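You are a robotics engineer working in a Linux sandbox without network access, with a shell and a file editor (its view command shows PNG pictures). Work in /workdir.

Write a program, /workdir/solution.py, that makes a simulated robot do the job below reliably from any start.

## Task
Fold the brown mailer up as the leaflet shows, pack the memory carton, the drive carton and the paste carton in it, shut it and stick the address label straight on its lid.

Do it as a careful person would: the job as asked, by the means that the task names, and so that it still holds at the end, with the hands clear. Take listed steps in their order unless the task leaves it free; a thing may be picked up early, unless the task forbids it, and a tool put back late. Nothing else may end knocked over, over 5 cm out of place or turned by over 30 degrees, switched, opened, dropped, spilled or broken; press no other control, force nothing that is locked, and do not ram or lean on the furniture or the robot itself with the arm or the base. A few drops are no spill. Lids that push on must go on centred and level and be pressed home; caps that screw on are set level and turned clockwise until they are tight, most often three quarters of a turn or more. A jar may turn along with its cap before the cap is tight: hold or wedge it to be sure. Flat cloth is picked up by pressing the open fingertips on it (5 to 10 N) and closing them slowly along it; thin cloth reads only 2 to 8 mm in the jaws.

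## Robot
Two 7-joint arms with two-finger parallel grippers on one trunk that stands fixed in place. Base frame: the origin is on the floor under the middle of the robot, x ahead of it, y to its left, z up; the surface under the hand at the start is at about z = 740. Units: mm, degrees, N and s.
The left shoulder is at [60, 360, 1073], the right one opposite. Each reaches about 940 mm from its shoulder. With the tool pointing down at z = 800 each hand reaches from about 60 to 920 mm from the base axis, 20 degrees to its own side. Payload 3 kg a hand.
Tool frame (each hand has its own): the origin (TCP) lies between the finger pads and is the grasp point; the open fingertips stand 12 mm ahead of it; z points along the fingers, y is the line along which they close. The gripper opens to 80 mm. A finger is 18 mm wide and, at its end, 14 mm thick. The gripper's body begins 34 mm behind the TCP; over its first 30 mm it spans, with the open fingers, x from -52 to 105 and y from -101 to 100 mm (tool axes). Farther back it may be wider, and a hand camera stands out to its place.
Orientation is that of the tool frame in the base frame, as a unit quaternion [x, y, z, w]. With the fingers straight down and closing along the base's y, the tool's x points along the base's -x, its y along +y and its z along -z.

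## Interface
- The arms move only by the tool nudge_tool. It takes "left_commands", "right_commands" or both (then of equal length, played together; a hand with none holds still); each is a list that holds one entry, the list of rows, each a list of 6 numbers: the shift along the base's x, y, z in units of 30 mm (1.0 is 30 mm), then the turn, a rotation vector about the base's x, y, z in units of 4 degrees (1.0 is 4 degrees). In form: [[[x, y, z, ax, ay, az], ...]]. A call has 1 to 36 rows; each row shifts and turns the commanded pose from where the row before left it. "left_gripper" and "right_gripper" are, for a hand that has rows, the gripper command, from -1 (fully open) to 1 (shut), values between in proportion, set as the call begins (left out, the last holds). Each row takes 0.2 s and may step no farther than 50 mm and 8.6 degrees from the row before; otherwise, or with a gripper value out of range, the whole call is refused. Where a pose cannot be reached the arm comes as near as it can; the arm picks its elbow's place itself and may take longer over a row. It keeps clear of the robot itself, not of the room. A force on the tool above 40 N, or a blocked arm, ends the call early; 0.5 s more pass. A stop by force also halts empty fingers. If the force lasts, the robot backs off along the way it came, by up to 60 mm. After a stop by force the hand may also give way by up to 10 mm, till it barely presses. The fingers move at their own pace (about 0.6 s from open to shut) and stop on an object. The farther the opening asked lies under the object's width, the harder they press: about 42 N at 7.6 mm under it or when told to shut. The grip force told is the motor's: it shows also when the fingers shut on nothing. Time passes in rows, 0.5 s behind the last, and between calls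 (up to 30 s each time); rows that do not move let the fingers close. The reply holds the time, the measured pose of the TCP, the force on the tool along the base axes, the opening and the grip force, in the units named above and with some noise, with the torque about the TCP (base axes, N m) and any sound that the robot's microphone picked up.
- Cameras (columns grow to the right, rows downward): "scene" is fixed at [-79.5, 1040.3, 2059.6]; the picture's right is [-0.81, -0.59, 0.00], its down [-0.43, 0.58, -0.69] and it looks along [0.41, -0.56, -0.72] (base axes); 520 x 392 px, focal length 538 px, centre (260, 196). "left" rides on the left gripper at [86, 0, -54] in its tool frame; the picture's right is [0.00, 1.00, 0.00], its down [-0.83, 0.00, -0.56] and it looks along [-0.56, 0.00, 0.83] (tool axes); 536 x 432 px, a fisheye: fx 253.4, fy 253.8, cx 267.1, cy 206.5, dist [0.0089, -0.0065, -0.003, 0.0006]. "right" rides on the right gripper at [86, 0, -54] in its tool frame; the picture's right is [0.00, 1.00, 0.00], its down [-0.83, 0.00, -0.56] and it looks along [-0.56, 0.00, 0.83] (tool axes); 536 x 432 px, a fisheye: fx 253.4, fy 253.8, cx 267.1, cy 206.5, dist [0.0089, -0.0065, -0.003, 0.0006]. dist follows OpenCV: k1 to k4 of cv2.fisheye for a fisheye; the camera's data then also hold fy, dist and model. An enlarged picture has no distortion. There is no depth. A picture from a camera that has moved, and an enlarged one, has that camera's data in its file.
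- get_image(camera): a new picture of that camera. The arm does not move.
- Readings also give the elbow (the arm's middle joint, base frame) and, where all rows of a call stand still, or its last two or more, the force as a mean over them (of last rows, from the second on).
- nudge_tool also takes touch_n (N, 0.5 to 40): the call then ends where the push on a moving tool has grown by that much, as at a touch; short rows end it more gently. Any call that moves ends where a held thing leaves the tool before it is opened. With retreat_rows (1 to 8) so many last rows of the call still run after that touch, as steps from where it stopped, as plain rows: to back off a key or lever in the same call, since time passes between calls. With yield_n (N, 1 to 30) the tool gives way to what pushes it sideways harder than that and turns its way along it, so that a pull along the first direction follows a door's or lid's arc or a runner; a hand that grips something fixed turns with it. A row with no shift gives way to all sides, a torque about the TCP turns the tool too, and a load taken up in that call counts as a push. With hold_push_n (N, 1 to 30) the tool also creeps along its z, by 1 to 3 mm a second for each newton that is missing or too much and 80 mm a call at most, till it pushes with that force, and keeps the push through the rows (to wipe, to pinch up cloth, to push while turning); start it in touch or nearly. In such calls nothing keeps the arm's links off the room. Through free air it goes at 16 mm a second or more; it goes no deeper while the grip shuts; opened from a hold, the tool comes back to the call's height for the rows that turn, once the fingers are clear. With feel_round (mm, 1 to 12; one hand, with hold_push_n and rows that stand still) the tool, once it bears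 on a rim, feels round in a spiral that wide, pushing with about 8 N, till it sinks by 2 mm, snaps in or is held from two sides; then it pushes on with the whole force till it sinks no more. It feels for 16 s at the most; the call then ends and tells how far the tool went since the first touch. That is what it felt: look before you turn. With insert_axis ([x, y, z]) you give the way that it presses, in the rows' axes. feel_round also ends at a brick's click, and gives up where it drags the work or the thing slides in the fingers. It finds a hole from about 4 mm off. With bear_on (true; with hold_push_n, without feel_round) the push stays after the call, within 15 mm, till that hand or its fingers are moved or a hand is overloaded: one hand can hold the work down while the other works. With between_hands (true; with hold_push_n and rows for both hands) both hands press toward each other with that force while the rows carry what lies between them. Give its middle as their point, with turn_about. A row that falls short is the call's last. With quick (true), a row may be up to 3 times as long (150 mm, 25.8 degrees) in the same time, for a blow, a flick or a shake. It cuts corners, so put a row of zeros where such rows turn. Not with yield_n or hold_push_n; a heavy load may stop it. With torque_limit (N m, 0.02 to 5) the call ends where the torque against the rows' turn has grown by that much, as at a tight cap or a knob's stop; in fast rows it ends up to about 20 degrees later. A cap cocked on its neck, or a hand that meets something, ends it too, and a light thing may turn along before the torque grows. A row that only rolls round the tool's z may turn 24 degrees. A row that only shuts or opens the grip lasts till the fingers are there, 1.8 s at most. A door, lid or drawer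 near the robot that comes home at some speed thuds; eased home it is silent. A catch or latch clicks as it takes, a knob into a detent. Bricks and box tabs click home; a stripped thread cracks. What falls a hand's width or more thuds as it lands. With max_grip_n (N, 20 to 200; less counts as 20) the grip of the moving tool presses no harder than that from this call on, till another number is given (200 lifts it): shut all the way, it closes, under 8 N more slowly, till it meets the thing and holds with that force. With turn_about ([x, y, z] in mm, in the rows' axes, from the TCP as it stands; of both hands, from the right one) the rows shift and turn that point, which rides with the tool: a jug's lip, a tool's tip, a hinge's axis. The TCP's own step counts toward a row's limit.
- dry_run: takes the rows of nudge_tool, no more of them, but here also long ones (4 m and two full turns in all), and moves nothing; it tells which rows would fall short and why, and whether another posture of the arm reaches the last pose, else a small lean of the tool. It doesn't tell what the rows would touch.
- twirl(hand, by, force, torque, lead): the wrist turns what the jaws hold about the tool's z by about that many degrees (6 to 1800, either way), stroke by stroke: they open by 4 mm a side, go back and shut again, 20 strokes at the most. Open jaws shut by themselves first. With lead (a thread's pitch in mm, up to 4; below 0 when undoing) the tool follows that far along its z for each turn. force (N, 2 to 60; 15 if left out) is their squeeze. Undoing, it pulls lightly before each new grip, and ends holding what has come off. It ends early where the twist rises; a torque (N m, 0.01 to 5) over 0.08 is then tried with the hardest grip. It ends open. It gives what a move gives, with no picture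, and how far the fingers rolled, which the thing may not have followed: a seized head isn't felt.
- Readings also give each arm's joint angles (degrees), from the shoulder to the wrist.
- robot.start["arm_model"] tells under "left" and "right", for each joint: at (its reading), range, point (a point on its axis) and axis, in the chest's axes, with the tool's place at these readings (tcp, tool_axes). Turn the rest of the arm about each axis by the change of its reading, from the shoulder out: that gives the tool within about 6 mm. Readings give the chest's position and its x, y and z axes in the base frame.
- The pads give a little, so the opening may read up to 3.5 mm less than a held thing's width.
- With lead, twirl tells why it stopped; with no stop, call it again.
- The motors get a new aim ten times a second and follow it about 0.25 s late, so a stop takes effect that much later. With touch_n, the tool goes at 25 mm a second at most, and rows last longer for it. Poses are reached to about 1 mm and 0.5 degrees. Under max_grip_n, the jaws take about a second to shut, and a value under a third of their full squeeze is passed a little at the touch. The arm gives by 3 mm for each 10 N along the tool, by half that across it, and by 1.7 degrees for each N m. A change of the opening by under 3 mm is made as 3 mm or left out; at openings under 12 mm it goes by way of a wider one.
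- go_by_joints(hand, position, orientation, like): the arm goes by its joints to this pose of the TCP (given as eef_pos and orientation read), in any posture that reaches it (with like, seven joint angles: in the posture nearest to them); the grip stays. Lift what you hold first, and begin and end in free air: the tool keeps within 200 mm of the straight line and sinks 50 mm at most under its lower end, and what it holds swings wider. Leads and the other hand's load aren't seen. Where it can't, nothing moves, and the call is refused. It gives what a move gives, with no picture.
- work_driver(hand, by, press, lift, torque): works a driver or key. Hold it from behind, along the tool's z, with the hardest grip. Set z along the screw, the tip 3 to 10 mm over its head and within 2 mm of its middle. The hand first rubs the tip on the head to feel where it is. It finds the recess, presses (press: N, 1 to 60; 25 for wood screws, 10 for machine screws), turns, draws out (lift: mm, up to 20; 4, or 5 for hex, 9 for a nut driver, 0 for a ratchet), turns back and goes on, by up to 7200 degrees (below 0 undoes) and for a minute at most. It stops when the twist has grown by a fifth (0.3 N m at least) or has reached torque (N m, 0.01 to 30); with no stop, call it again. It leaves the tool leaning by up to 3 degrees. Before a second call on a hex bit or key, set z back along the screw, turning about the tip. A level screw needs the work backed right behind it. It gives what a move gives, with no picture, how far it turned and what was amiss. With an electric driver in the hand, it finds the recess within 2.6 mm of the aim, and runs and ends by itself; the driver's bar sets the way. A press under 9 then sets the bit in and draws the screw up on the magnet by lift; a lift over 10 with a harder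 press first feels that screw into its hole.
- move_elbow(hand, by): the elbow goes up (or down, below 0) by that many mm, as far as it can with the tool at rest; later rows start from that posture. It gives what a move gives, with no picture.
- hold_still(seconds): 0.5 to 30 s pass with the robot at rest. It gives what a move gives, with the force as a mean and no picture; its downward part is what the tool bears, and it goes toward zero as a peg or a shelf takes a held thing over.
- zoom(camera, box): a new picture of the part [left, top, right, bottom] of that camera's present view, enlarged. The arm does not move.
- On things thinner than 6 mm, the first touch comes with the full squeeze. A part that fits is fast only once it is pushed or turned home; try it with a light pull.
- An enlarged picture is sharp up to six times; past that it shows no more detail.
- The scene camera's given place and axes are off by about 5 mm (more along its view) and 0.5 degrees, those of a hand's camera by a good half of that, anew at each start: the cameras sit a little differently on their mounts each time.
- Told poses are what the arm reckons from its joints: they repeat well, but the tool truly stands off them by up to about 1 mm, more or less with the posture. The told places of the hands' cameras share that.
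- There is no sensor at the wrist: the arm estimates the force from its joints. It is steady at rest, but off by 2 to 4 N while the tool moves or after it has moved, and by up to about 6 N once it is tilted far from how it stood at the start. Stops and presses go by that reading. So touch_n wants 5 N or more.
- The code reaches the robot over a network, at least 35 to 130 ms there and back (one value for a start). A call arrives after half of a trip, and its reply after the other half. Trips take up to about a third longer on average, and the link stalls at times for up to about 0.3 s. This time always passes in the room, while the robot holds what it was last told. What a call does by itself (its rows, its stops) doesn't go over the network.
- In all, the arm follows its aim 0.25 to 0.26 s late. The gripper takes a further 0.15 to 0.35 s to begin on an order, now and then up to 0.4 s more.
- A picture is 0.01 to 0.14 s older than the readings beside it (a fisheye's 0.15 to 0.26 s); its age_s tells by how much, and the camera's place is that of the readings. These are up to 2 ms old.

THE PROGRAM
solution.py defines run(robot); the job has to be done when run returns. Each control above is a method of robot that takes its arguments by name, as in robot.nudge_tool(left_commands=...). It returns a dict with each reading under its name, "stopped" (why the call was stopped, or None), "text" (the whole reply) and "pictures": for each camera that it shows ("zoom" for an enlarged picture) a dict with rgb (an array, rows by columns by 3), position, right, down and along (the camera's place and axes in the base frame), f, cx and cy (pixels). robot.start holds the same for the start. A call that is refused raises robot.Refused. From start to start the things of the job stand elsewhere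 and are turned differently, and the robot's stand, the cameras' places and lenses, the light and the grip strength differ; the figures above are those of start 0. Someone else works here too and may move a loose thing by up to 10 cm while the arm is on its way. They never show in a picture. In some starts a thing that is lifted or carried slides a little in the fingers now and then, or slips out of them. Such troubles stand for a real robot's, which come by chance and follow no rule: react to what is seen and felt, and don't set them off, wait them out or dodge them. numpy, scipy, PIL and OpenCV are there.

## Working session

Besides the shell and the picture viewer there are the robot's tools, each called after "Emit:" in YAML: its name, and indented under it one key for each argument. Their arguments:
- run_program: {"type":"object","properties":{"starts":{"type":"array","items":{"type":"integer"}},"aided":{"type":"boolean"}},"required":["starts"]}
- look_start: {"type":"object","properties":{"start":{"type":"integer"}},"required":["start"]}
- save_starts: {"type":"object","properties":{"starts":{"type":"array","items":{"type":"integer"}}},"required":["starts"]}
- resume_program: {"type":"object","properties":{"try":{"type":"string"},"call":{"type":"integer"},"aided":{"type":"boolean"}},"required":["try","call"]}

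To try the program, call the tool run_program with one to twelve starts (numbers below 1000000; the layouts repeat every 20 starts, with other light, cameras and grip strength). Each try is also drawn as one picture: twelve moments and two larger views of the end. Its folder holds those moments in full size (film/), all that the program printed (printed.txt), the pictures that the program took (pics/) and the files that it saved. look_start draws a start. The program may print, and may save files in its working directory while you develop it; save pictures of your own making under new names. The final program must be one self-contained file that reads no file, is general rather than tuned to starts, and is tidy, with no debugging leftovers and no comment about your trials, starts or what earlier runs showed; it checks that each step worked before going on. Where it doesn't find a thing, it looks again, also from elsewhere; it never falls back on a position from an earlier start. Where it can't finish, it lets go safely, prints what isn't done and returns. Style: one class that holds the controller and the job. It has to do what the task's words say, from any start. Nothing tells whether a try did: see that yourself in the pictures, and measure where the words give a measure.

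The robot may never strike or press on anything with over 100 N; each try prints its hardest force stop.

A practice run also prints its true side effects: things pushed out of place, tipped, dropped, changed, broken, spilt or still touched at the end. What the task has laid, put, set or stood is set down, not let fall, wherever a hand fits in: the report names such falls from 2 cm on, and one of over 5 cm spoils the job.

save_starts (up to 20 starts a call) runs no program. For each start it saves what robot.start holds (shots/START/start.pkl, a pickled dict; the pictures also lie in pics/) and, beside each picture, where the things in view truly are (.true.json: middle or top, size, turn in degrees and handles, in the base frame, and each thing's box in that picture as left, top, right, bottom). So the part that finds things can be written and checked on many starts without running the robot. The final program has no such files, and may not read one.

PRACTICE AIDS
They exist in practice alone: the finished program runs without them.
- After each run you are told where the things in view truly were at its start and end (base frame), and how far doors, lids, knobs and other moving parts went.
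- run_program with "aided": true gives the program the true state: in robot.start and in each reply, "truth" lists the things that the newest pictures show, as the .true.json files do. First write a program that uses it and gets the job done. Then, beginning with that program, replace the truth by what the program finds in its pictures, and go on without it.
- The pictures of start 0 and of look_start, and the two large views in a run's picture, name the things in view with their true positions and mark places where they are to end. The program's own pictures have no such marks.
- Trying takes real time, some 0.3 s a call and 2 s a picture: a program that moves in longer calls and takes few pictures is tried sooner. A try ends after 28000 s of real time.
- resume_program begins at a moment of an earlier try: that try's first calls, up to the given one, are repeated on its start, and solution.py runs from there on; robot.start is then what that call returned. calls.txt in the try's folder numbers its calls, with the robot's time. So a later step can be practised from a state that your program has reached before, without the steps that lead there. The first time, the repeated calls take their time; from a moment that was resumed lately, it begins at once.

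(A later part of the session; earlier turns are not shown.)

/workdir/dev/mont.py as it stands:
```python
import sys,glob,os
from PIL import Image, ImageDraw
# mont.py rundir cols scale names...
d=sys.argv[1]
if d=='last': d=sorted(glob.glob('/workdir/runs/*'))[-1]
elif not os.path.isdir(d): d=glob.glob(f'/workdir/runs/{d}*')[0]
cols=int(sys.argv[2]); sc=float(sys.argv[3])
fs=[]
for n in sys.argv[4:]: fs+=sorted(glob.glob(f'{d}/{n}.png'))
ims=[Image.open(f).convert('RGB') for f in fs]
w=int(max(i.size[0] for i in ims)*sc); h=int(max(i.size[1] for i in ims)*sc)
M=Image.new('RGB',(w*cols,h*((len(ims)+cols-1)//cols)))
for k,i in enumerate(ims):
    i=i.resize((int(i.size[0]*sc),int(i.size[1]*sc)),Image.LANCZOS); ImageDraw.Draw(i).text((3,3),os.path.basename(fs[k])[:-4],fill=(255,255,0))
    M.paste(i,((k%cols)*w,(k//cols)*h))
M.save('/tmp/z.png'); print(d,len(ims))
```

Emit:
run_program:
  starts: [100,101,102,103,104,105,106,107,108,109]
  aided: true

```text
start 100: the program ran to its end; ended at 17 s after 18 calls; force stops 0; side effects: none; picture: runs/072_start100/film.png
truly, at the start (base frame, mm): brown mailer middle [460.0, 103.0, 741.0], turned -86.0 degrees; memory carton middle [522.0, -199.0, 748.0], turned -25.0 degrees; brown mailer inside top [464.0, 103.0, 743.0], turned -86.0 degrees; drive carton middle [653.0, -192.0, 748.0], turned -8.0 degrees; paste carton middle [651.0, -65.0, 748.0], turned -176.0 degrees; address label middle [608.0, 363.0, 815.0], turned -102.0 degrees; brown mailer left wall top middle [448.0, 272.0, 741.0], turned to 0.0 degrees (shut 90.0, open 0.0); brown mailer left inner wall middle [446.0, 309.0, 741.0], turned to 0.0 degrees (shut 90.0, open 0.0); brown mailer left outer wall middle [451.0,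 235.0, 741.0], turned to -0.0 degrees (shut 90.0, open 0.0); brown mailer left back ear middle [540.0, 228.0, 741.0], turned to 0.0 degrees (shut 90.0, open 0.0); label feeder middle [647.0, 354.0, 777.0], turned -102.0 degrees; brown mailer left front ear middle [363.0, 216.0, 741.0], turned to -0.0 degrees (shut 90.0, open 0.0); brown mailer left lid wing middle [631.0, 227.0, 741.0], turned to 0.0 degrees (shut 90.0, open 0.0); brown mailer right inner wall middle [473.0, -104.0, 741.0], turned to 0.0 degrees (shut 90.0, open 0.0); brown mailer back wall middle [550.0, 109.0, 741.0], turned to -0.0 degrees (shut 90.0, open 0.0); brown mailer right wall top middle [471.0, -67.0, 741.0], turned to 0.0 degrees (shut 90.0, open 0.0)
truly, at the end (base frame, mm): brown mailer middle [460.0, 103.0, 741.0], turned -86.0 degrees; memory carton middle [522.0, -199.0, 748.0], turned -25.0 degrees; brown mailer inside top [464.0, 103.0, 743.0], turned -86.0 degrees; drive carton middle [653.0, -192.0, 748.0], turned -8.0 degrees; paste carton middle [651.0, -65.0, 748.0], turned -176.0 degrees; address label middle [608.0, 363.0, 815.0], turned -102.0 degrees; brown mailer right lid wing middle [646.0, 3.0, 741.0], turned to 0.0 degrees (shut 90.0, open 0.0); brown mailer right back ear middle [557.0, -11.0, 741.0], turned to 0.0 degrees (shut 90.0, open 0.0); brown mailer lid middle [639.0, 115.0, 741.0], turned to -0.0 degrees (shut 90.0, open 0.0); brown mailer right wall top middle [471.0, -67.0, 741.0], turned to 0.0 degrees (shut 90.0, open 0.0); brown mailer right inner wall middle [473.0, -104.0, 741.0], turned to 0.0 degrees (shut 90.0, open 0.0); brown mailer right outer wall middle [468.0, -30.0, 741.0], turned to -0.0 degrees (shut 90.0, open 0.0); brown mailer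 tuck flap middle [724.0, 120.0, 741.0], turned to -0.0 degrees (shut 90.0, open 0.0); brown mailer back wall middle [550.0, 109.0, 741.0], turned to -0.0 degrees (shut 90.0, open 0.0); brown mailer right front ear middle [379.0, -23.0, 741.0], turned to -0.0 degrees (shut 90.0, open 0.0); brown mailer left lid wing middle [631.0, 227.0, 741.0], turned to 0.0 degrees (shut 90.0, open 0.0)
truly, parts that move: brown mailer left wall top turns from 90 (shut) to 0 (open) degrees: 0 at the start, 0 to 0 on the way, 0 at the end; brown mailer left inner wall turns from 90 (shut) to 0 (open) degrees: 0 at the start, 0 to 0 on the way, 0 at the end; brown mailer left outer wall turns from 90 (shut) to 0 (open) degrees: -0 at the start, -0 to -0 on the way, -0 at the end; brown mailer left back ear turns from 90 (shut) to 0 (open) degrees: 0 at the start, 0 to 0 on the way, 0 at the end; brown mailer left front ear turns from 90 (shut) to 0 (open) degrees: -0 at the start, -0 to -0 on the way, -0 at the end; brown mailer left lid wing turns from 90 (shut) to 0 (open) degrees: 0 at the start, 0 to 0 on the way, 0 at the end; brown mailer right inner wall turns from 90 (shut) to 0 (open) degrees: 0 at the start, 0 to 0 on the way, 0 at the end; brown mailer back wall turns from 90 (shut) to 0 (open) degrees: -0 at the start, -0 to -0 on the way, -0 at the end

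start 101: the program ran to its end; ended at 23 s after 18 calls; force stops 0; side effects: none; picture: runs/072_start101/film.png
truly, at the start (base frame, mm): brown mailer middle [388.0, 141.0, 741.0], turned -93.0 degrees; memory carton middle [341.0, -175.0, 748.0], turned 82.0 degrees; brown mailer inside top [392.0, 141.0, 743.0], turned -93.0 degrees; drive carton middle [653.0, -170.0, 748.0], turned 151.0 degrees; paste carton middle [535.0, -92.0, 748.0], turned 71.0 degrees; address label middle [647.0, 339.0, 815.0], turned -105.0 degrees; brown mailer left back ear middle [483.0, 256.0, 741.0], turned to 0.0 degrees (shut 90.0, open 0.0); brown mailer left wall top middle [397.0, 311.0, 741.0], turned to 0.0 degrees (shut 90.0, open 0.0); brown mailer left outer wall middle [395.0, 273.0, 741.0], turned to -0.0 degrees (shut 90.0, open 0.0); brown mailer left inner wall middle [399.0, 347.0, 741.0], turned to 0.0 degrees (shut 90.0, open 0.0); brown mailer left lid wing middle [573.0, 243.0, 741.0], turned to 0.0 degrees (shut 90.0, open 0.0); brown mailer left front ear middle [305.0, 266.0, 741.0], turned to -0.0 degrees (shut 90.0, open 0.0); brown mailer back wall middle [478.0, 136.0, 741.0], turned to -0.0 degrees (shut 90.0, open 0.0); label feeder middle [686.0, 328.0, 777.0], turned -105.0 degrees; brown mailer lid middle [567.0, 131.0, 741.0], turned to -0.0 degrees (shut 90.0, open 0.0); brown mailer front wall middle [298.0, 146.0, 741.0], turned to 0.0 degrees (shut 90.0, open 0.0)
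truly, at the end (base frame, mm): brown mailer middle [388.0, 141.0, 741.0], turned -93.0 degrees; memory carton middle [341.0, -175.0, 748.0], turned 82.0 degrees; brown mailer inside top [392.0, 141.0, 743.0], turned -93.0 degrees; drive carton middle [653.0, -170.0, 748.0], turned 151.0 degrees; paste carton middle [535.0, -92.0, 748.0], turned 71.0 degrees; address label middle [647.0, 339.0, 815.0], turned -105.0 degrees; brown mailer right lid wing middle [561.0, 19.0, 741.0], turned to 0.0 degrees (shut 90.0, open 0.0); brown mailer right back ear middle [470.0, 16.0, 741.0], turned to 0.0 degrees (shut 90.0, open 0.0); brown mailer right inner wall middle [376.0, -65.0, 741.0], turned to 0.0 degrees (shut 90.0, open 0.0); brown mailer right wall top middle [378.0, -29.0, 741.0], turned to 0.0 degrees (shut 90.0, open 0.0); brown mailer right outer wall middle [380.0, 9.0, 741.0], turned to -0.0 degrees (shut 90.0, open 0.0); brown mailer lid middle [567.0, 131.0, 741.0], turned to -0.0 degrees (shut 90.0, open 0.0); brown mailer back wall middle [478.0, 136.0, 741.0], turned to -0.0 degrees (shut 90.0, open 0.0); brown mailer tuck flap middle [652.0, 127.0, 741.0], turned to -0.0 degrees (shut 90.0, open 0.0); brown mailer right front ear middle [292.0, 26.0, 741.0], turned to -0.0 degrees (shut 90.0, open 0.0); brown mailer left inner wall middle [399.0, 347.0, 741.0], turned to 0.0 degrees (shut 90.0, open 0.0)
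truly, parts that move: brown mailer left back ear turns from 90 (shut) to 0 (open) degrees: 0 at the start, 0 to 0 on the way, 0 at the end; brown mailer left wall top turns from 90 (shut) to 0 (open) degrees: 0 at the start, 0 to 0 on the way, 0 at the end; brown mailer left outer wall turns from 90 (shut) to 0 (open) degrees: -0 at the start, -0 to -0 on the way, -0 at the end; brown mailer left inner wall turns from 90 (shut) to 0 (open) degrees: 0 at the start, 0 to 0 on the way, 0 at the end; brown mailer left lid wing turns from 90 (shut) to 0 (open) degrees: 0 at the start, 0 to 0 on the way, 0 at the end; brown mailer left front ear turns from 90 (shut) to 0 (open) degrees: -0 at the start, -0 to -0 on the way, -0 at the end; brown mailer back wall turns from 90 (shut) to 0 (open) degrees: -0 at the start, -0 to -0 on the way, -0 at the end; brown mailer lid turns from 90 (shut) to 0 (open) degrees: -0 at the start, -0 to -0 on the way, -0 at the end

start 102: the program ran to its end; ended at 20 s after 18 calls; force stops 0; side effects: none; picture: runs/072_start102/film.png
truly, at the start (base frame, mm): brown mailer middle [508.0, 29.0, 741.0], turned -102.0 degrees; memory carton middle [393.0, -290.0, 748.0], turned 100.0 degrees; brown mailer inside top [512.0, 29.0, 743.0], turned -102.0 degrees; drive carton middle [588.0, -252.0, 748.0], turned -115.0 degrees; paste carton middle [729.0, -265.0, 748.0], turned 0.0 degrees; address label middle [668.0, 284.0, 815.0], turned -120.0 degrees; label feeder middle [703.0, 263.0, 777.0], turned -120.0 degrees; brown mailer left lid wing middle [707.0, 103.0, 741.0], turned to 0.0 degrees (shut 90.0, open 0.0); brown mailer left back ear middle [620.0, 129.0, 741.0], turned to 0.0 degrees (shut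 90.0, open 0.0); brown mailer right inner wall middle [467.0, -173.0, 741.0], turned to 0.0 degrees (shut 90.0, open 0.0); brown mailer left outer wall middle [535.0, 159.0, 741.0], turned to -0.0 degrees (shut 90.0, open 0.0); brown mailer lid middle [684.0, -7.0, 741.0], turned to -0.0 degrees (shut 90.0, open 0.0); brown mailer back wall middle [597.0, 11.0, 741.0], turned to -0.0 degrees (shut 90.0, open 0.0); brown mailer left wall top middle [543.0, 196.0, 741.0], turned to 0.0 degrees (shut 90.0, open 0.0); brown mailer right wall top middle [474.0, -137.0, 741.0], turned to 0.0 degrees (shut 90.0, open 0.0); brown mailer left inner wall middle [550.0, 232.0, 741.0], turned to 0.0 degrees (shut 90.0, open 0.0)
truly, at the end (base frame, mm): brown mailer middle [508.0, 29.0, 741.0], turned -102.0 degrees; memory carton middle [393.0, -290.0, 748.0], turned 100.0 degrees; brown mailer inside top [512.0, 29.0, 743.0], turned -102.0 degrees; drive carton middle [588.0, -252.0, 748.0], turned -115.0 degrees; paste carton middle [729.0, -265.0, 748.0], turned 0.0 degrees; address label middle [668.0, 284.0, 815.0], turned -120.0 degrees; brown mailer right lid wing middle [661.0, -117.0, 741.0], turned to 0.0 degrees (shut 90.0, open 0.0); brown mailer right back ear middle [571.0, -106.0, 741.0], turned to 0.0 degrees (shut 90.0, open 0.0); brown mailer tuck flap middle [768.0, -24.0, 741.0], turned to -0.0 degrees (shut 90.0, open 0.0); brown mailer lid middle [684.0, -7.0, 741.0], turned to -0.0 degrees (shut 90.0, open 0.0); brown mailer right inner wall middle [467.0, -173.0, 741.0], turned to 0.0 degrees (shut 90.0, open 0.0); brown mailer right wall top middle [474.0, -137.0, 741.0], turned to 0.0 degrees (shut 90.0, open 0.0); brown mailer right outer wall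 middle [482.0, -100.0, 741.0], turned to -0.0 degrees (shut 90.0, open 0.0); brown mailer back wall middle [597.0, 11.0, 741.0], turned to -0.0 degrees (shut 90.0, open 0.0); blue memory module middle [622.0, 455.0, 753.0], turned -90.0 degrees; leaflet middle [921.0, 45.0, 873.0], turned -90.0 degrees
truly, parts that move: brown mailer left lid wing turns from 90 (shut) to 0 (open) degrees: 0 at the start, 0 to 0 on the way, 0 at the end; brown mailer left back ear turns from 90 (shut) to 0 (open) degrees: 0 at the start, 0 to 0 on the way, 0 at the end; brown mailer right inner wall turns from 90 (shut) to 0 (open) degrees: 0 at the start, 0 to 0 on the way, 0 at the end; brown mailer left outer wall turns from 90 (shut) to 0 (open) degrees: -0 at the start, -0 to -0 on the way, -0 at the end; brown mailer lid turns from 90 (shut) to 0 (open) degrees: -0 at the start, -0 to -0 on the way, -0 at the end; brown mailer back wall turns from 90 (shut) to 0 (open) degrees: -0 at the start, -0 to -0 on the way, -0 at the end; brown mailer left wall top turns from 90 (shut) to 0 (open) degrees: 0 at the start, 0 to 0 on the way, 0 at the end; brown mailer right wall top turns from 90 (shut) to 0 (open) degrees: 0 at the start, 0 to 0 on the way, 0 at the end

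start 103: the program ran to its end; ended at 19 s after 18 calls; force stops 0; side effects: none; picture: runs/072_start103/film.png
truly, at the start (base frame, mm): brown mailer middle [383.0, 79.0, 741.0], turned -120.0 degrees; memory carton middle [406.0, -164.0, 748.0], turned 23.0 degrees; brown mailer inside top [386.0, 77.0, 743.0], turned -120.0 degrees; drive carton middle [552.0, -176.0, 748.0], turned 10.0 degrees; paste carton middle [673.0, -207.0, 748.0], turned 113.0 degrees; address label middle [485.0, 378.0, 815.0], turned -118.0 degrees; brown mailer tuck flap middle [613.0, -52.0, 741.0], turned to -0.0 degrees (shut 90.0, open 0.0); brown mailer right lid wing middle [483.0, -107.0, 741.0], turned to 0.0 degrees (shut 90.0, open 0.0); label feeder middle [521.0, 359.0, 777.0], turned -118.0 degrees; brown mailer left back ear middle [520.0, 139.0, 741.0], turned to 0.0 degrees (shut 90.0, open 0.0); brown mailer left lid wing middle [594.0, 88.0, 741.0], turned to 0.0 degrees (shut 90.0, open 0.0); brown mailer left inner wall middle [485.0, 259.0, 741.0], turned to 0.0 degrees (shut 90.0, open 0.0); brown mailer left wall top middle [467.0, 227.0, 741.0], turned to 0.0 degrees (shut 90.0, open 0.0); brown mailer left outer wall middle [448.0, 194.0, 741.0], turned to -0.0 degrees (shut 90.0, open 0.0); brown mailer lid middle [539.0, -10.0, 741.0], turned to -0.0 degrees (shut 90.0, open 0.0); brown mailer right back ear middle [401.0, -69.0, 741.0], turned to 0.0 degrees (shut 90.0, open 0.0)
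truly, at the end (base frame, mm): brown mailer middle [383.0, 79.0, 741.0], turned -120.0 degrees; memory carton middle [406.0, -164.0, 748.0], turned 23.0 degrees; brown mailer inside top [386.0, 77.0, 743.0], turned -120.0 degrees; drive carton middle [552.0, -176.0, 748.0], turned 10.0 degrees; paste carton middle [673.0, -207.0, 748.0], turned 113.0 degrees; address label middle [485.0, 378.0, 815.0], turned -118.0 degrees; brown mailer tuck flap middle [613.0, -52.0, 741.0], turned to -0.0 degrees (shut 90.0, open 0.0); brown mailer right lid wing middle [483.0, -107.0, 741.0], turned to 0.0 degrees (shut 90.0, open 0.0); brown mailer lid middle [539.0, -10.0, 741.0], turned to -0.0 degrees (shut 90.0, open 0.0); label feeder middle [521.0, 359.0, 777.0], turned -118.0 degrees; leaflet middle [843.0, 38.0, 873.0], turned -95.0 degrees; brown mailer right back ear middle [401.0, -69.0, 741.0], turned to 0.0 degrees (shut 90.0, open 0.0); brown mailer left lid wing middle [594.0, 88.0, 741.0], turned to 0.0 degrees (shut 90.0, open 0.0); brown mailer back wall middle [462.0, 34.0, 741.0], turned to -0.0 degrees (shut 90.0, open 0.0); blue memory module middle [572.0, 505.0, 753.0], turned -90.0 degrees; brown mailer left inner wall middle [485.0, 259.0, 741.0], turned to 0.0 degrees (shut 90.0, open 0.0)
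truly, parts that move: brown mailer tuck flap turns from 90 (shut) to 0 (open) degrees: -0 at the start, -0 to -0 on the way, -0 at the end; brown mailer right lid wing turns from 90 (shut) to 0 (open) degrees: 0 at the start, 0 to 0 on the way, 0 at the end; brown mailer left back ear turns from 90 (shut) to 0 (open) degrees: 0 at the start, 0 to 0 on the way, 0 at the end; brown mailer left lid wing turns from 90 (shut) to 0 (open) degrees: 0 at the start, 0 to 0 on the way, 0 at the end; brown mailer left inner wall turns from 90 (shut) to 0 (open) degrees: 0 at the start, 0 to 0 on the way, 0 at the end; brown mailer left wall top turns from 90 (shut) to 0 (open) degrees: 0 at the start, 0 to 0 on the way, 0 at the end; brown mailer left outer wall turns from 90 (shut) to 0 (open) degrees: -0 at the start, -0 to -0 on the way, -0 at the end; brown mailer lid turns from 90 (shut) to 0 (open) degrees: -0 at the start, -0 to -0 on the way, -0 at the end

start 104: the program ran to its end; ended at 23 s after 18 calls; force stops 0; side effects: none; picture: runs/072_start104/film.png
truly, at the start (base frame, mm): brown mailer middle [518.0, 129.0, 741.0], turned -94.0 degrees; memory carton middle [495.0, -195.0, 748.0], turned 144.0 degrees; brown mailer inside top [522.0, 129.0, 743.0], turned -94.0 degrees; drive carton middle [592.0, -245.0, 748.0], turned -99.0 degrees; paste carton middle [736.0, -165.0, 748.0], turned -42.0 degrees; address label middle [687.0, 332.0, 815.0], turned -97.0 degrees; brown mailer left outer wall middle [528.0, 261.0, 741.0], turned to -0.0 degrees (shut 90.0, open 0.0); brown mailer left front ear middle [438.0, 256.0, 741.0], turned to -0.0 degrees (shut 90.0, open 0.0); brown mailer left wall top middle [530.0, 299.0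, 741.0], turned to 0.0 degrees (shut 90.0, open 0.0); brown mailer front wall middle [428.0, 136.0, 741.0], turned to 0.0 degrees (shut 90.0, open 0.0); brown mailer left inner wall middle [533.0, 335.0, 741.0], turned to 0.0 degrees (shut 90.0, open 0.0); brown mailer left back ear middle [616.0, 242.0, 741.0], turned to 0.0 degrees (shut 90.0, open 0.0); brown mailer back wall middle [608.0, 122.0, 741.0], turned to -0.0 degrees (shut 90.0, open 0.0); brown mailer right inner wall middle [503.0, -77.0, 741.0], turned to 0.0 degrees (shut 90.0, open 0.0); brown mailer right wall top middle [505.0, -40.0, 741.0], turned to 0.0 degrees (shut 90.0, open 0.0); brown mailer right back ear middle [598.0, 3.0, 741.0], turned to 0.0 degrees (shut 90.0, open 0.0)
truly, at the end (base frame, mm): brown mailer middle [518.0, 129.0, 741.0], turned -94.0 degrees; memory carton middle [495.0, -195.0, 748.0], turned 144.0 degrees; brown mailer inside top [522.0, 129.0, 743.0], turned -94.0 degrees; drive carton middle [592.0, -245.0, 748.0], turned -99.0 degrees; paste carton middle [736.0, -165.0, 748.0], turned -42.0 degrees; address label middle [687.0, 332.0, 815.0], turned -97.0 degrees; brown mailer right lid wing middle [688.0, 4.0, 741.0], turned to 0.0 degrees (shut 90.0, open 0.0); brown mailer right back ear middle [598.0, 3.0, 741.0], turned to 0.0 degrees (shut 90.0, open 0.0); brown mailer right inner wall middle [503.0, -77.0, 741.0], turned to 0.0 degrees (shut 90.0, open 0.0); leaflet middle [944.0, 12.0, 873.0], turned -87.0 degrees; brown mailer right wall top middle [505.0, -40.0, 741.0], turned to 0.0 degrees (shut 90.0, open 0.0); brown mailer tuck flap middle [782.0, 110.0, 741.0], turned to -0.0 degrees (shut 90.0, open 0.0); brown mailer right outer wall middle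 [508.0, -3.0, 741.0], turned to -0.0 degrees (shut 90.0, open 0.0); brown mailer lid middle [697.0, 116.0, 741.0], turned to -0.0 degrees (shut 90.0, open 0.0); brown mailer left inner wall middle [533.0, 335.0, 741.0], turned to 0.0 degrees (shut 90.0, open 0.0); brown mailer back wall middle [608.0, 122.0, 741.0], turned to -0.0 degrees (shut 90.0, open 0.0)
truly, parts that move: brown mailer left outer wall turns from 90 (shut) to 0 (open) degrees: -0 at the start, -0 to -0 on the way, -0 at the end; brown mailer left front ear turns from 90 (shut) to 0 (open) degrees: -0 at the start, -0 to -0 on the way, -0 at the end; brown mailer left wall top turns from 90 (shut) to 0 (open) degrees: 0 at the start, 0 to 0 on the way, 0 at the end; brown mailer front wall turns from 90 (shut) to 0 (open) degrees: 0 at the start, 0 to 0 on the way, 0 at the end; brown mailer left inner wall turns from 90 (shut) to 0 (open) degrees: 0 at the start, 0 to 0 on the way, 0 at the end; brown mailer left back ear turns from 90 (shut) to 0 (open) degrees: 0 at the start, 0 to 0 on the way, 0 at the end; brown mailer back wall turns from 90 (shut) to 0 (open) degrees: -0 at the start, -0 to -0 on the way, -0 at the end; brown mailer right inner wall turns from 90 (shut) to 0 (open) degrees: 0 at the start, 0 to 0 on the way, 0 at the end

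start 105: the program ran to its end; ended at 23 s after 18 calls; force stops 0; side effects: none; picture: runs/072_start105/film.png
truly, at the start (base frame, mm): brown mailer middle [457.0, 1.0, 741.0], turned -67.0 degrees; memory carton middle [296.0, -202.0, 748.0], turned -76.0 degrees; brown mailer inside top [461.0, 3.0, 743.0], turned -67.0 degrees; drive carton middle [434.0, -274.0, 748.0], turned 169.0 degrees; paste carton middle [679.0, -125.0, 748.0], turned -44.0 degrees; address label middle [501.0, 359.0, 815.0], turned -75.0 degrees; label feeder middle [541.0, 370.0, 777.0], turned -75.0 degrees; brown mailer left lid wing middle [578.0, 174.0, 741.0], turned to 0.0 degrees (shut 90.0, open 0.0); brown mailer tuck flap middle [701.0, 105.0, 741.0], turned to -0.0 degrees (shut 90.0, open 0.0); brown mailer left back ear middle [492.0, 146.0, 741.0], turned to 0.0 degrees (shut 90.0, open 0.0); brown mailer lid middle [622.0, 71.0, 741.0], turned to -0.0 degrees (shut 90.0, open 0.0); brown mailer right inner wall middle [538.0, -189.0, 741.0], turned to 0.0 degrees (shut 90.0, open 0.0); brown mailer right wall top middle [524.0, -155.0, 741.0], turned to 0.0 degrees (shut 90.0, open 0.0); purple usb board middle [686.0, 494.0, 755.0], turned -90.0 degrees; brown mailer right front ear middle [422.0, -144.0, 741.0], turned to -0.0 degrees (shut 90.0, open 0.0); brown mailer right outer wall middle [509.0, -121.0, 741.0], turned to -0.0 degrees (shut 90.0, open 0.0)
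truly, at the end (base frame, mm): brown mailer middle [457.0, 1.0, 741.0], turned -67.0 degrees; memory carton middle [296.0, -202.0, 748.0], turned -76.0 degrees; brown mailer inside top [461.0, 3.0, 743.0], turned -67.0 degrees; drive carton middle [434.0, -274.0, 748.0], turned 169.0 degrees; paste carton middle [679.0, -125.0, 748.0], turned -44.0 degrees; address label middle [501.0, 359.0, 815.0], turned -75.0 degrees; brown mailer right lid wing middle [666.0, -32.0, 741.0], turned to 0.0 degrees (shut 90.0, open 0.0); brown mailer right back ear middle [586.0, -75.0, 741.0], turned to 0.0 degrees (shut 90.0, open 0.0); brown mailer right inner wall middle [538.0, -189.0, 741.0], turned to 0.0 degrees (shut 90.0, open 0.0); brown mailer right wall top middle [524.0, -155.0, 741.0], turned to 0.0 degrees (shut 90.0, open 0.0); brown mailer right outer wall middle [509.0, -121.0, 741.0], turned to -0.0 degrees (shut 90.0, open 0.0); brown mailer lid middle [622.0, 71.0, 741.0], turned to -0.0 degrees (shut 90.0, open 0.0); brown mailer back wall middle [540.0, 36.0, 741.0], turned to -0.0 degrees (shut 90.0, open 0.0); brown mailer tuck flap middle [701.0, 105.0, 741.0], turned to -0.0 degrees (shut 90.0, open 0.0); leaflet middle [859.0, 75.0, 873.0], turned -96.0 degrees; brown mailer right front ear middle [422.0, -144.0, 741.0], turned to -0.0 degrees (shut 90.0, open 0.0)
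truly, parts that move: brown mailer left lid wing turns from 90 (shut) to 0 (open) degrees: 0 at the start, 0 to 0 on the way, 0 at the end; brown mailer tuck flap turns from 90 (shut) to 0 (open) degrees: -0 at the start, -0 to -0 on the way, -0 at the end; brown mailer left back ear turns from 90 (shut) to 0 (open) degrees: 0 at the start, 0 to 0 on the way, 0 at the end; brown mailer lid turns from 90 (shut) to 0 (open) degrees: -0 at the start, -0 to -0 on the way, -0 at the end; brown mailer right inner wall turns from 90 (shut) to 0 (open) degrees: 0 at the start, 0 to 0 on the way, 0 at the end; brown mailer right wall top turns from 90 (shut) to 0 (open) degrees: 0 at the start, 0 to 0 on the way, 0 at the end; brown mailer right front ear turns from 90 (shut) to 0 (open) degrees: -0 at the start, -0 to -0 on the way, -0 at the end; brown mailer right outer wall turns from 90 (shut) to 0 (open) degrees: -0 at the start, -0 to -0 on the way, -0 at the end

start 106: the program ran to its end; ended at 21 s after 18 calls; force stops 0; side effects: none; picture: runs/072_start106/film.png
truly, at the start (base frame, mm): brown mailer middle [476.0, -10.0, 741.0], turned -68.0 degrees; memory carton middle [768.0, -293.0, 748.0], turned 95.0 degrees; brown mailer inside top [480.0, -9.0, 743.0], turned -68.0 degrees; drive carton middle [445.0, -287.0, 748.0], turned 15.0 degrees; paste carton middle [672.0, -197.0, 748.0], turned 24.0 degrees; address label middle [718.0, 268.0, 815.0], turned -119.0 degrees; label feeder middle [754.0, 248.0, 777.0], turned -119.0 degrees; brown mailer left lid wing middle [601.0, 160.0, 741.0], turned to 0.0 degrees (shut 90.0, open 0.0); brown mailer lid middle [643.0, 56.0, 741.0], turned to -0.0 degrees (shut 90.0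, open 0.0); brown mailer tuck flap middle [722.0, 88.0, 741.0], turned to -0.0 degrees (shut 90.0, open 0.0); brown mailer right inner wall middle [553.0, -202.0, 741.0], turned to 0.0 degrees (shut 90.0, open 0.0); brown mailer left back ear middle [515.0, 134.0, 741.0], turned to 0.0 degrees (shut 90.0, open 0.0); brown mailer right wall top middle [539.0, -168.0, 741.0], turned to 0.0 degrees (shut 90.0, open 0.0); brown mailer back wall middle [561.0, 23.0, 741.0], turned to -0.0 degrees (shut 90.0, open 0.0); brown mailer right front ear middle [438.0, -155.0, 741.0], turned to -0.0 degrees (shut 90.0, open 0.0); brown mailer right outer wall middle [525.0, -133.0, 741.0], turned to -0.0 degrees (shut 90.0, open 0.0)
truly, at the end (base frame, mm): brown mailer middle [476.0, -10.0, 741.0], turned -68.0 degrees; memory carton middle [768.0, -293.0, 748.0], turned 95.0 degrees; brown mailer inside top [480.0, -9.0, 743.0], turned -68.0 degrees; drive carton middle [445.0, -287.0, 748.0], turned 15.0 degrees; paste carton middle [672.0, -197.0, 748.0], turned 24.0 degrees; address label middle [718.0, 268.0, 815.0], turned -119.0 degrees; brown mailer right inner wall middle [553.0, -202.0, 741.0], turned to 0.0 degrees (shut 90.0, open 0.0); brown mailer right back ear middle [604.0, -89.0, 741.0], turned to 0.0 degrees (shut 90.0, open 0.0); brown mailer right wall top middle [539.0, -168.0, 741.0], turned to 0.0 degrees (shut 90.0, open 0.0); brown mailer right lid wing middle [685.0, -48.0, 741.0], turned to 0.0 degrees (shut 90.0, open 0.0); brown mailer right outer wall middle [525.0, -133.0, 741.0], turned to -0.0 degrees (shut 90.0, open 0.0); brown mailer right front ear middle [438.0, -155.0, 741.0], turned to -0.0 degrees (shut 90.0, open 0.0); brown mailer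 back wall middle [561.0, 23.0, 741.0], turned to -0.0 degrees (shut 90.0, open 0.0); brown mailer lid middle [643.0, 56.0, 741.0], turned to -0.0 degrees (shut 90.0, open 0.0); leaflet middle [959.0, -100.0, 873.0], turned -85.0 degrees; brown mailer tuck flap middle [722.0, 88.0, 741.0], turned to -0.0 degrees (shut 90.0, open 0.0)
truly, parts that move: brown mailer left lid wing turns from 90 (shut) to 0 (open) degrees: 0 at the start, 0 to 0 on the way, 0 at the end; brown mailer lid turns from 90 (shut) to 0 (open) degrees: -0 at the start, -0 to -0 on the way, -0 at the end; brown mailer tuck flap turns from 90 (shut) to 0 (open) degrees: -0 at the start, -0 to -0 on the way, -0 at the end; brown mailer right inner wall turns from 90 (shut) to 0 (open) degrees: 0 at the start, 0 to 0 on the way, 0 at the end; brown mailer left back ear turns from 90 (shut) to 0 (open) degrees: 0 at the start, 0 to 0 on the way, 0 at the end; brown mailer right wall top turns from 90 (shut) to 0 (open) degrees: 0 at the start, 0 to 0 on the way, 0 at the end; brown mailer back wall turns from 90 (shut) to 0 (open) degrees: -0 at the start, -0 to -0 on the way, -0 at the end; brown mailer right front ear turns from 90 (shut) to 0 (open) degrees: -0 at the start, -0 to -0 on the way, -0 at the end

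start 107: the program ran to its end; ended at 25 s after 18 calls; force stops 0; side effects: none; picture: runs/072_start107/film.png
truly, at the start (base frame, mm): brown mailer middle [535.0, 128.0, 741.0], turned -87.0 degrees; memory carton middle [494.0, -183.0, 748.0], turned -119.0 degrees; brown mailer inside top [539.0, 128.0, 743.0], turned -87.0 degrees; drive carton middle [813.0, -50.0, 748.0], turned -76.0 degrees; paste carton middle [672.0, -112.0, 748.0], turned -36.0 degrees; address label middle [766.0, 372.0, 815.0], turned -107.0 degrees; brown mailer left back ear middle [618.0, 252.0, 741.0], turned to 0.0 degrees (shut 90.0, open 0.0); brown mailer right inner wall middle [545.0, -79.0, 741.0], turned to 0.0 degrees (shut 90.0, open 0.0); brown mailer left outer wall middle [528.0, 260.0, 741.0], turned to -0.0 degrees (shut 90.0, open 0.0); brown mailer left lid wing middle [708.0, 249.0, 741.0], turned to 0.0 degrees (shut 90.0, open 0.0); brown mailer left wall top middle [526.0, 297.0, 741.0], turned to 0.0 degrees (shut 90.0, open 0.0); brown mailer right wall top middle [543.0, -42.0, 741.0], turned to 0.0 degrees (shut 90.0, open 0.0); brown mailer left inner wall middle [524.0, 334.0, 741.0], turned to 0.0 degrees (shut 90.0, open 0.0); brown mailer back wall middle [625.0, 132.0, 741.0], turned to -0.0 degrees (shut 90.0, open 0.0); brown mailer right back ear middle [630.0, 12.0, 741.0], turned to 0.0 degrees (shut 90.0, open 0.0); label feeder middle [804.0, 360.0, 777.0], turned -107.0 degrees
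truly, at the end (base frame, mm): brown mailer middle [535.0, 128.0, 741.0], turned -87.0 degrees; memory carton middle [494.0, -183.0, 748.0], turned -119.0 degrees; brown mailer inside top [539.0, 128.0, 743.0], turned -87.0 degrees; drive carton middle [813.0, -50.0, 748.0], turned -76.0 degrees; paste carton middle [672.0, -112.0, 748.0], turned -36.0 degrees; address label middle [766.0, 372.0, 815.0], turned -107.0 degrees; brown mailer right back ear middle [630.0, 12.0, 741.0], turned to 0.0 degrees (shut 90.0, open 0.0); brown mailer right inner wall middle [545.0, -79.0, 741.0], turned to 0.0 degrees (shut 90.0, open 0.0); brown mailer right lid wing middle [719.0, 24.0, 741.0], turned to 0.0 degrees (shut 90.0, open 0.0); brown mailer right wall top middle [543.0, -42.0, 741.0], turned to 0.0 degrees (shut 90.0, open 0.0); brown mailer right outer wall middle [541.0, -5.0, 741.0], turned to -0.0 degrees (shut 90.0, open 0.0); brown mailer back wall middle [625.0, 132.0, 741.0], turned to -0.0 degrees (shut 90.0, open 0.0); brown mailer right front ear middle [451.0, 3.0, 741.0], turned to -0.0 degrees (shut 90.0, open 0.0); brown mailer lid middle [714.0, 137.0, 741.0], turned to -0.0 degrees (shut 90.0, open 0.0); brown mailer tuck flap middle [799.0, 141.0, 741.0], turned to -0.0 degrees (shut 90.0, open 0.0); brown mailer left inner wall middle [524.0, 334.0, 741.0], turned to 0.0 degrees (shut 90.0, open 0.0)
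truly, parts that move: brown mailer left back ear turns from 90 (shut) to 0 (open) degrees: 0 at the start, 0 to 0 on the way, 0 at the end; brown mailer right inner wall turns from 90 (shut) to 0 (open) degrees: 0 at the start, 0 to 0 on the way, 0 at the end; brown mailer left outer wall turns from 90 (shut) to 0 (open) degrees: -0 at the start, -0 to -0 on the way, -0 at the end; brown mailer left lid wing turns from 90 (shut) to 0 (open) degrees: 0 at the start, 0 to 0 on the way, 0 at the end; brown mailer left wall top turns from 90 (shut) to 0 (open) degrees: 0 at the start, 0 to 0 on the way, 0 at the end; brown mailer right wall top turns from 90 (shut) to 0 (open) degrees: 0 at the start, 0 to 0 on the way, 0 at the end; brown mailer left inner wall turns from 90 (shut) to 0 (open) degrees: 0 at the start, 0 to 0 on the way, 0 at the end; brown mailer back wall turns from 90 (shut) to 0 (open) degrees: -0 at the start, -0 to -0 on the way, -0 at the end

start 108: the program ran to its end; ended at 22 s after 18 calls; force stops 0; side effects: none; picture: runs/072_start108/film.png
truly, at the start (base frame, mm): brown mailer middle [343.0, -110.0, 741.0], turned -91.0 degrees; memory carton middle [429.0, -339.0, 748.0], turned -124.0 degrees; brown mailer inside top [347.0, -110.0, 743.0], turned -91.0 degrees; drive carton middle [545.0, -325.0, 748.0], turned -30.0 degrees; paste carton middle [668.0, -336.0, 748.0], turned -167.0 degrees; address label middle [511.0, 262.0, 815.0], turned -87.0 degrees; brown mailer left back ear middle [434.0, 9.0, 741.0], turned to 0.0 degrees (shut 90.0, open 0.0); brown mailer left lid wing middle [524.0, 0.0, 741.0], turned to 0.0 degrees (shut 90.0, open 0.0); brown mailer left wall top middle [345.0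, 60.0, 741.0], turned to 0.0 degrees (shut 90.0, open 0.0); brown mailer left inner wall middle [346.0, 97.0, 741.0], turned to 0.0 degrees (shut 90.0, open 0.0); brown mailer left outer wall middle [345.0, 23.0, 741.0], turned to -0.0 degrees (shut 90.0, open 0.0); label feeder middle [552.0, 264.0, 777.0], turned -87.0 degrees; brown mailer lid middle [522.0, -112.0, 741.0], turned to -0.0 degrees (shut 90.0, open 0.0); brown mailer back wall middle [433.0, -111.0, 741.0], turned to -0.0 degrees (shut 90.0, open 0.0); brown mailer right inner wall middle [340.0, -316.0, 741.0], turned to 0.0 degrees (shut 90.0, open 0.0); brown mailer right wall top middle [340.0, -279.0, 741.0], turned to 0.0 degrees (shut 90.0, open 0.0)
truly, at the end (base frame, mm): brown mailer middle [343.0, -110.0, 741.0], turned -91.0 degrees; memory carton middle [429.0, -339.0, 748.0], turned -124.0 degrees; brown mailer inside top [347.0, -110.0, 743.0], turned -91.0 degrees; drive carton middle [545.0, -325.0, 748.0], turned -30.0 degrees; paste carton middle [668.0, -336.0, 748.0], turned -167.0 degrees; address label middle [511.0, 262.0, 815.0], turned -87.0 degrees; brown mailer right lid wing middle [520.0, -224.0, 741.0], turned to 0.0 degrees (shut 90.0, open 0.0); brown mailer tuck flap middle [607.0, -113.0, 741.0], turned to -0.0 degrees (shut 90.0, open 0.0); brown mailer right back ear middle [430.0, -231.0, 741.0], turned to 0.0 degrees (shut 90.0, open 0.0); brown mailer lid middle [522.0, -112.0, 741.0], turned to -0.0 degrees (shut 90.0, open 0.0); blue memory module middle [572.0, 405.0, 753.0], turned -90.0 degrees; label feeder middle [552.0, 264.0, 777.0], turned -87.0 degrees; blue memory module middle [572.0, 499.0, 753.0], turned -90.0 degrees; brown mailer back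 wall middle [433.0, -111.0, 741.0], turned to -0.0 degrees (shut 90.0, open 0.0); leaflet middle [872.0, -58.0, 873.0], turned -88.0 degrees; brown mailer right inner wall middle [340.0, -316.0, 741.0], turned to 0.0 degrees (shut 90.0, open 0.0)
truly, parts that move: brown mailer left back ear turns from 90 (shut) to 0 (open) degrees: 0 at the start, 0 to 0 on the way, 0 at the end; brown mailer left lid wing turns from 90 (shut) to 0 (open) degrees: 0 at the start, 0 to 0 on the way, 0 at the end; brown mailer left wall top turns from 90 (shut) to 0 (open) degrees: 0 at the start, 0 to 0 on the way, 0 at the end; brown mailer left inner wall turns from 90 (shut) to 0 (open) degrees: 0 at the start, 0 to 0 on the way, 0 at the end; brown mailer left outer wall turns from 90 (shut) to 0 (open) degrees: -0 at the start, -0 to -0 on the way, -0 at the end; brown mailer lid turns from 90 (shut) to 0 (open) degrees: -0 at the start, -0 to -0 on the way, -0 at the end; brown mailer back wall turns from 90 (shut) to 0 (open) degrees: -0 at the start, -0 to -0 on the way, -0 at the end; brown mailer right inner wall turns from 90 (shut) to 0 (open) degrees: 0 at the start, 0 to 0 on the way, 0 at the end

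start 109: the program ran to its end; ended at 19 s after 18 calls; force stops 0; side effects: none; picture: runs/072_start109/film.png
truly, at the start (base frame, mm): brown mailer middle [430.0, 127.0, 741.0], turned -62.0 degrees; memory carton middle [373.0, -178.0, 748.0], turned -18.0 degrees; brown mailer inside top [434.0, 129.0, 743.0], turned -62.0 degrees; drive carton middle [498.0, -169.0, 748.0], turned 161.0 degrees; paste carton middle [661.0, -81.0, 748.0], turned -126.0 degrees; address label middle [578.0, 374.0, 815.0], turned -55.0 degrees; brown mailer left lid wing middle [535.0, 311.0, 741.0], turned to 0.0 degrees (shut 90.0, open 0.0); label feeder middle [611.0, 398.0, 777.0], turned -55.0 degrees; brown mailer left back ear middle [452.0, 275.0, 741.0], turned to 0.0 degrees (shut 90.0, open 0.0); brown mailer lid middle [588.0, 212.0, 741.0], turned to -0.0 degrees (shut 90.0, open 0.0); brown mailer back wall middle [510.0, 170.0, 741.0], turned to -0.0 degrees (shut 90.0, open 0.0); brown mailer right inner wall middle [528.0, -55.0, 741.0], turned to 0.0 degrees (shut 90.0, open 0.0); brown mailer left outer wall middle [367.0, 244.0, 741.0], turned to -0.0 degrees (shut 90.0, open 0.0); brown mailer left wall top middle [349.0, 277.0, 741.0], turned to 0.0 degrees (shut 90.0, open 0.0); brown mailer tuck flap middle [663.0, 253.0, 741.0], turned to -0.0 degrees (shut 90.0, open 0.0); brown mailer right wall top middle [511.0, -22.0, 741.0], turned to 0.0 degrees (shut 90.0, open 0.0)
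truly, at the end (base frame, mm): brown mailer middle [430.0, 127.0, 741.0], turned -62.0 degrees; memory carton middle [373.0, -178.0, 748.0], turned -18.0 degrees; brown mailer inside top [434.0, 129.0, 743.0], turned -62.0 degrees; drive carton middle [498.0, -169.0, 748.0], turned 161.0 degrees; paste carton middle [661.0, -81.0, 748.0], turned -126.0 degrees; address label middle [578.0, 374.0, 815.0], turned -55.0 degrees; brown mailer right inner wall middle [528.0, -55.0, 741.0], turned to 0.0 degrees (shut 90.0, open 0.0); brown mailer right wall top middle [511.0, -22.0, 741.0], turned to 0.0 degrees (shut 90.0, open 0.0); brown mailer right back ear middle [565.0, 64.0, 741.0], turned to 0.0 degrees (shut 90.0, open 0.0); leaflet middle [851.0, 8.0, 873.0], turned -90.0 degrees; brown mailer right outer wall middle [493.0, 11.0, 741.0], turned to -0.0 degrees (shut 90.0, open 0.0); brown mailer right lid wing middle [641.0, 113.0, 741.0], turned to 0.0 degrees (shut 90.0, open 0.0); brown mailer right front ear middle [408.0, -21.0, 741.0], turned to -0.0 degrees (shut 90.0, open 0.0); brown mailer back wall middle [510.0, 170.0, 741.0], turned to -0.0 degrees (shut 90.0, open 0.0); brown mailer lid middle [588.0, 212.0, 741.0], turned to -0.0 degrees (shut 90.0, open 0.0); label feeder middle [611.0, 398.0, 777.0], turned -55.0 degrees
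truly, parts that move: brown mailer left lid wing turns from 90 (shut) to 0 (open) degrees: 0 at the start, 0 to 0 on the way, 0 at the end; brown mailer left back ear turns from 90 (shut) to 0 (open) degrees: 0 at the start, 0 to 0 on the way, 0 at the end; brown mailer lid turns from 90 (shut) to 0 (open) degrees: -0 at the start, -0 to -0 on the way, -0 at the end; brown mailer back wall turns from 90 (shut) to 0 (open) degrees: -0 at the start, -0 to -0 on the way, -0 at the end; brown mailer right inner wall turns from 90 (shut) to 0 (open) degrees: 0 at the start, 0 to 0 on the way, 0 at the end; brown mailer left outer wall turns from 90 (shut) to 0 (open) degrees: -0 at the start, -0 to -0 on the way, -0 at the end; brown mailer left wall top turns from 90 (shut) to 0 (open) degrees: 0 at the start, 0 to 0 on the way, 0 at the end; brown mailer tuck flap turns from 90 (shut) to 0 (open) degrees: -0 at the start, -0 to -0 on the way, -0 at the end
```

```bash
cd /workdir; python3 dev/mont.py 072_start105 4 0.9 a_l a_r b_l b_r c_l c_r label memory drive paste
```

```text
/workdir/runs/072_start105 10
```

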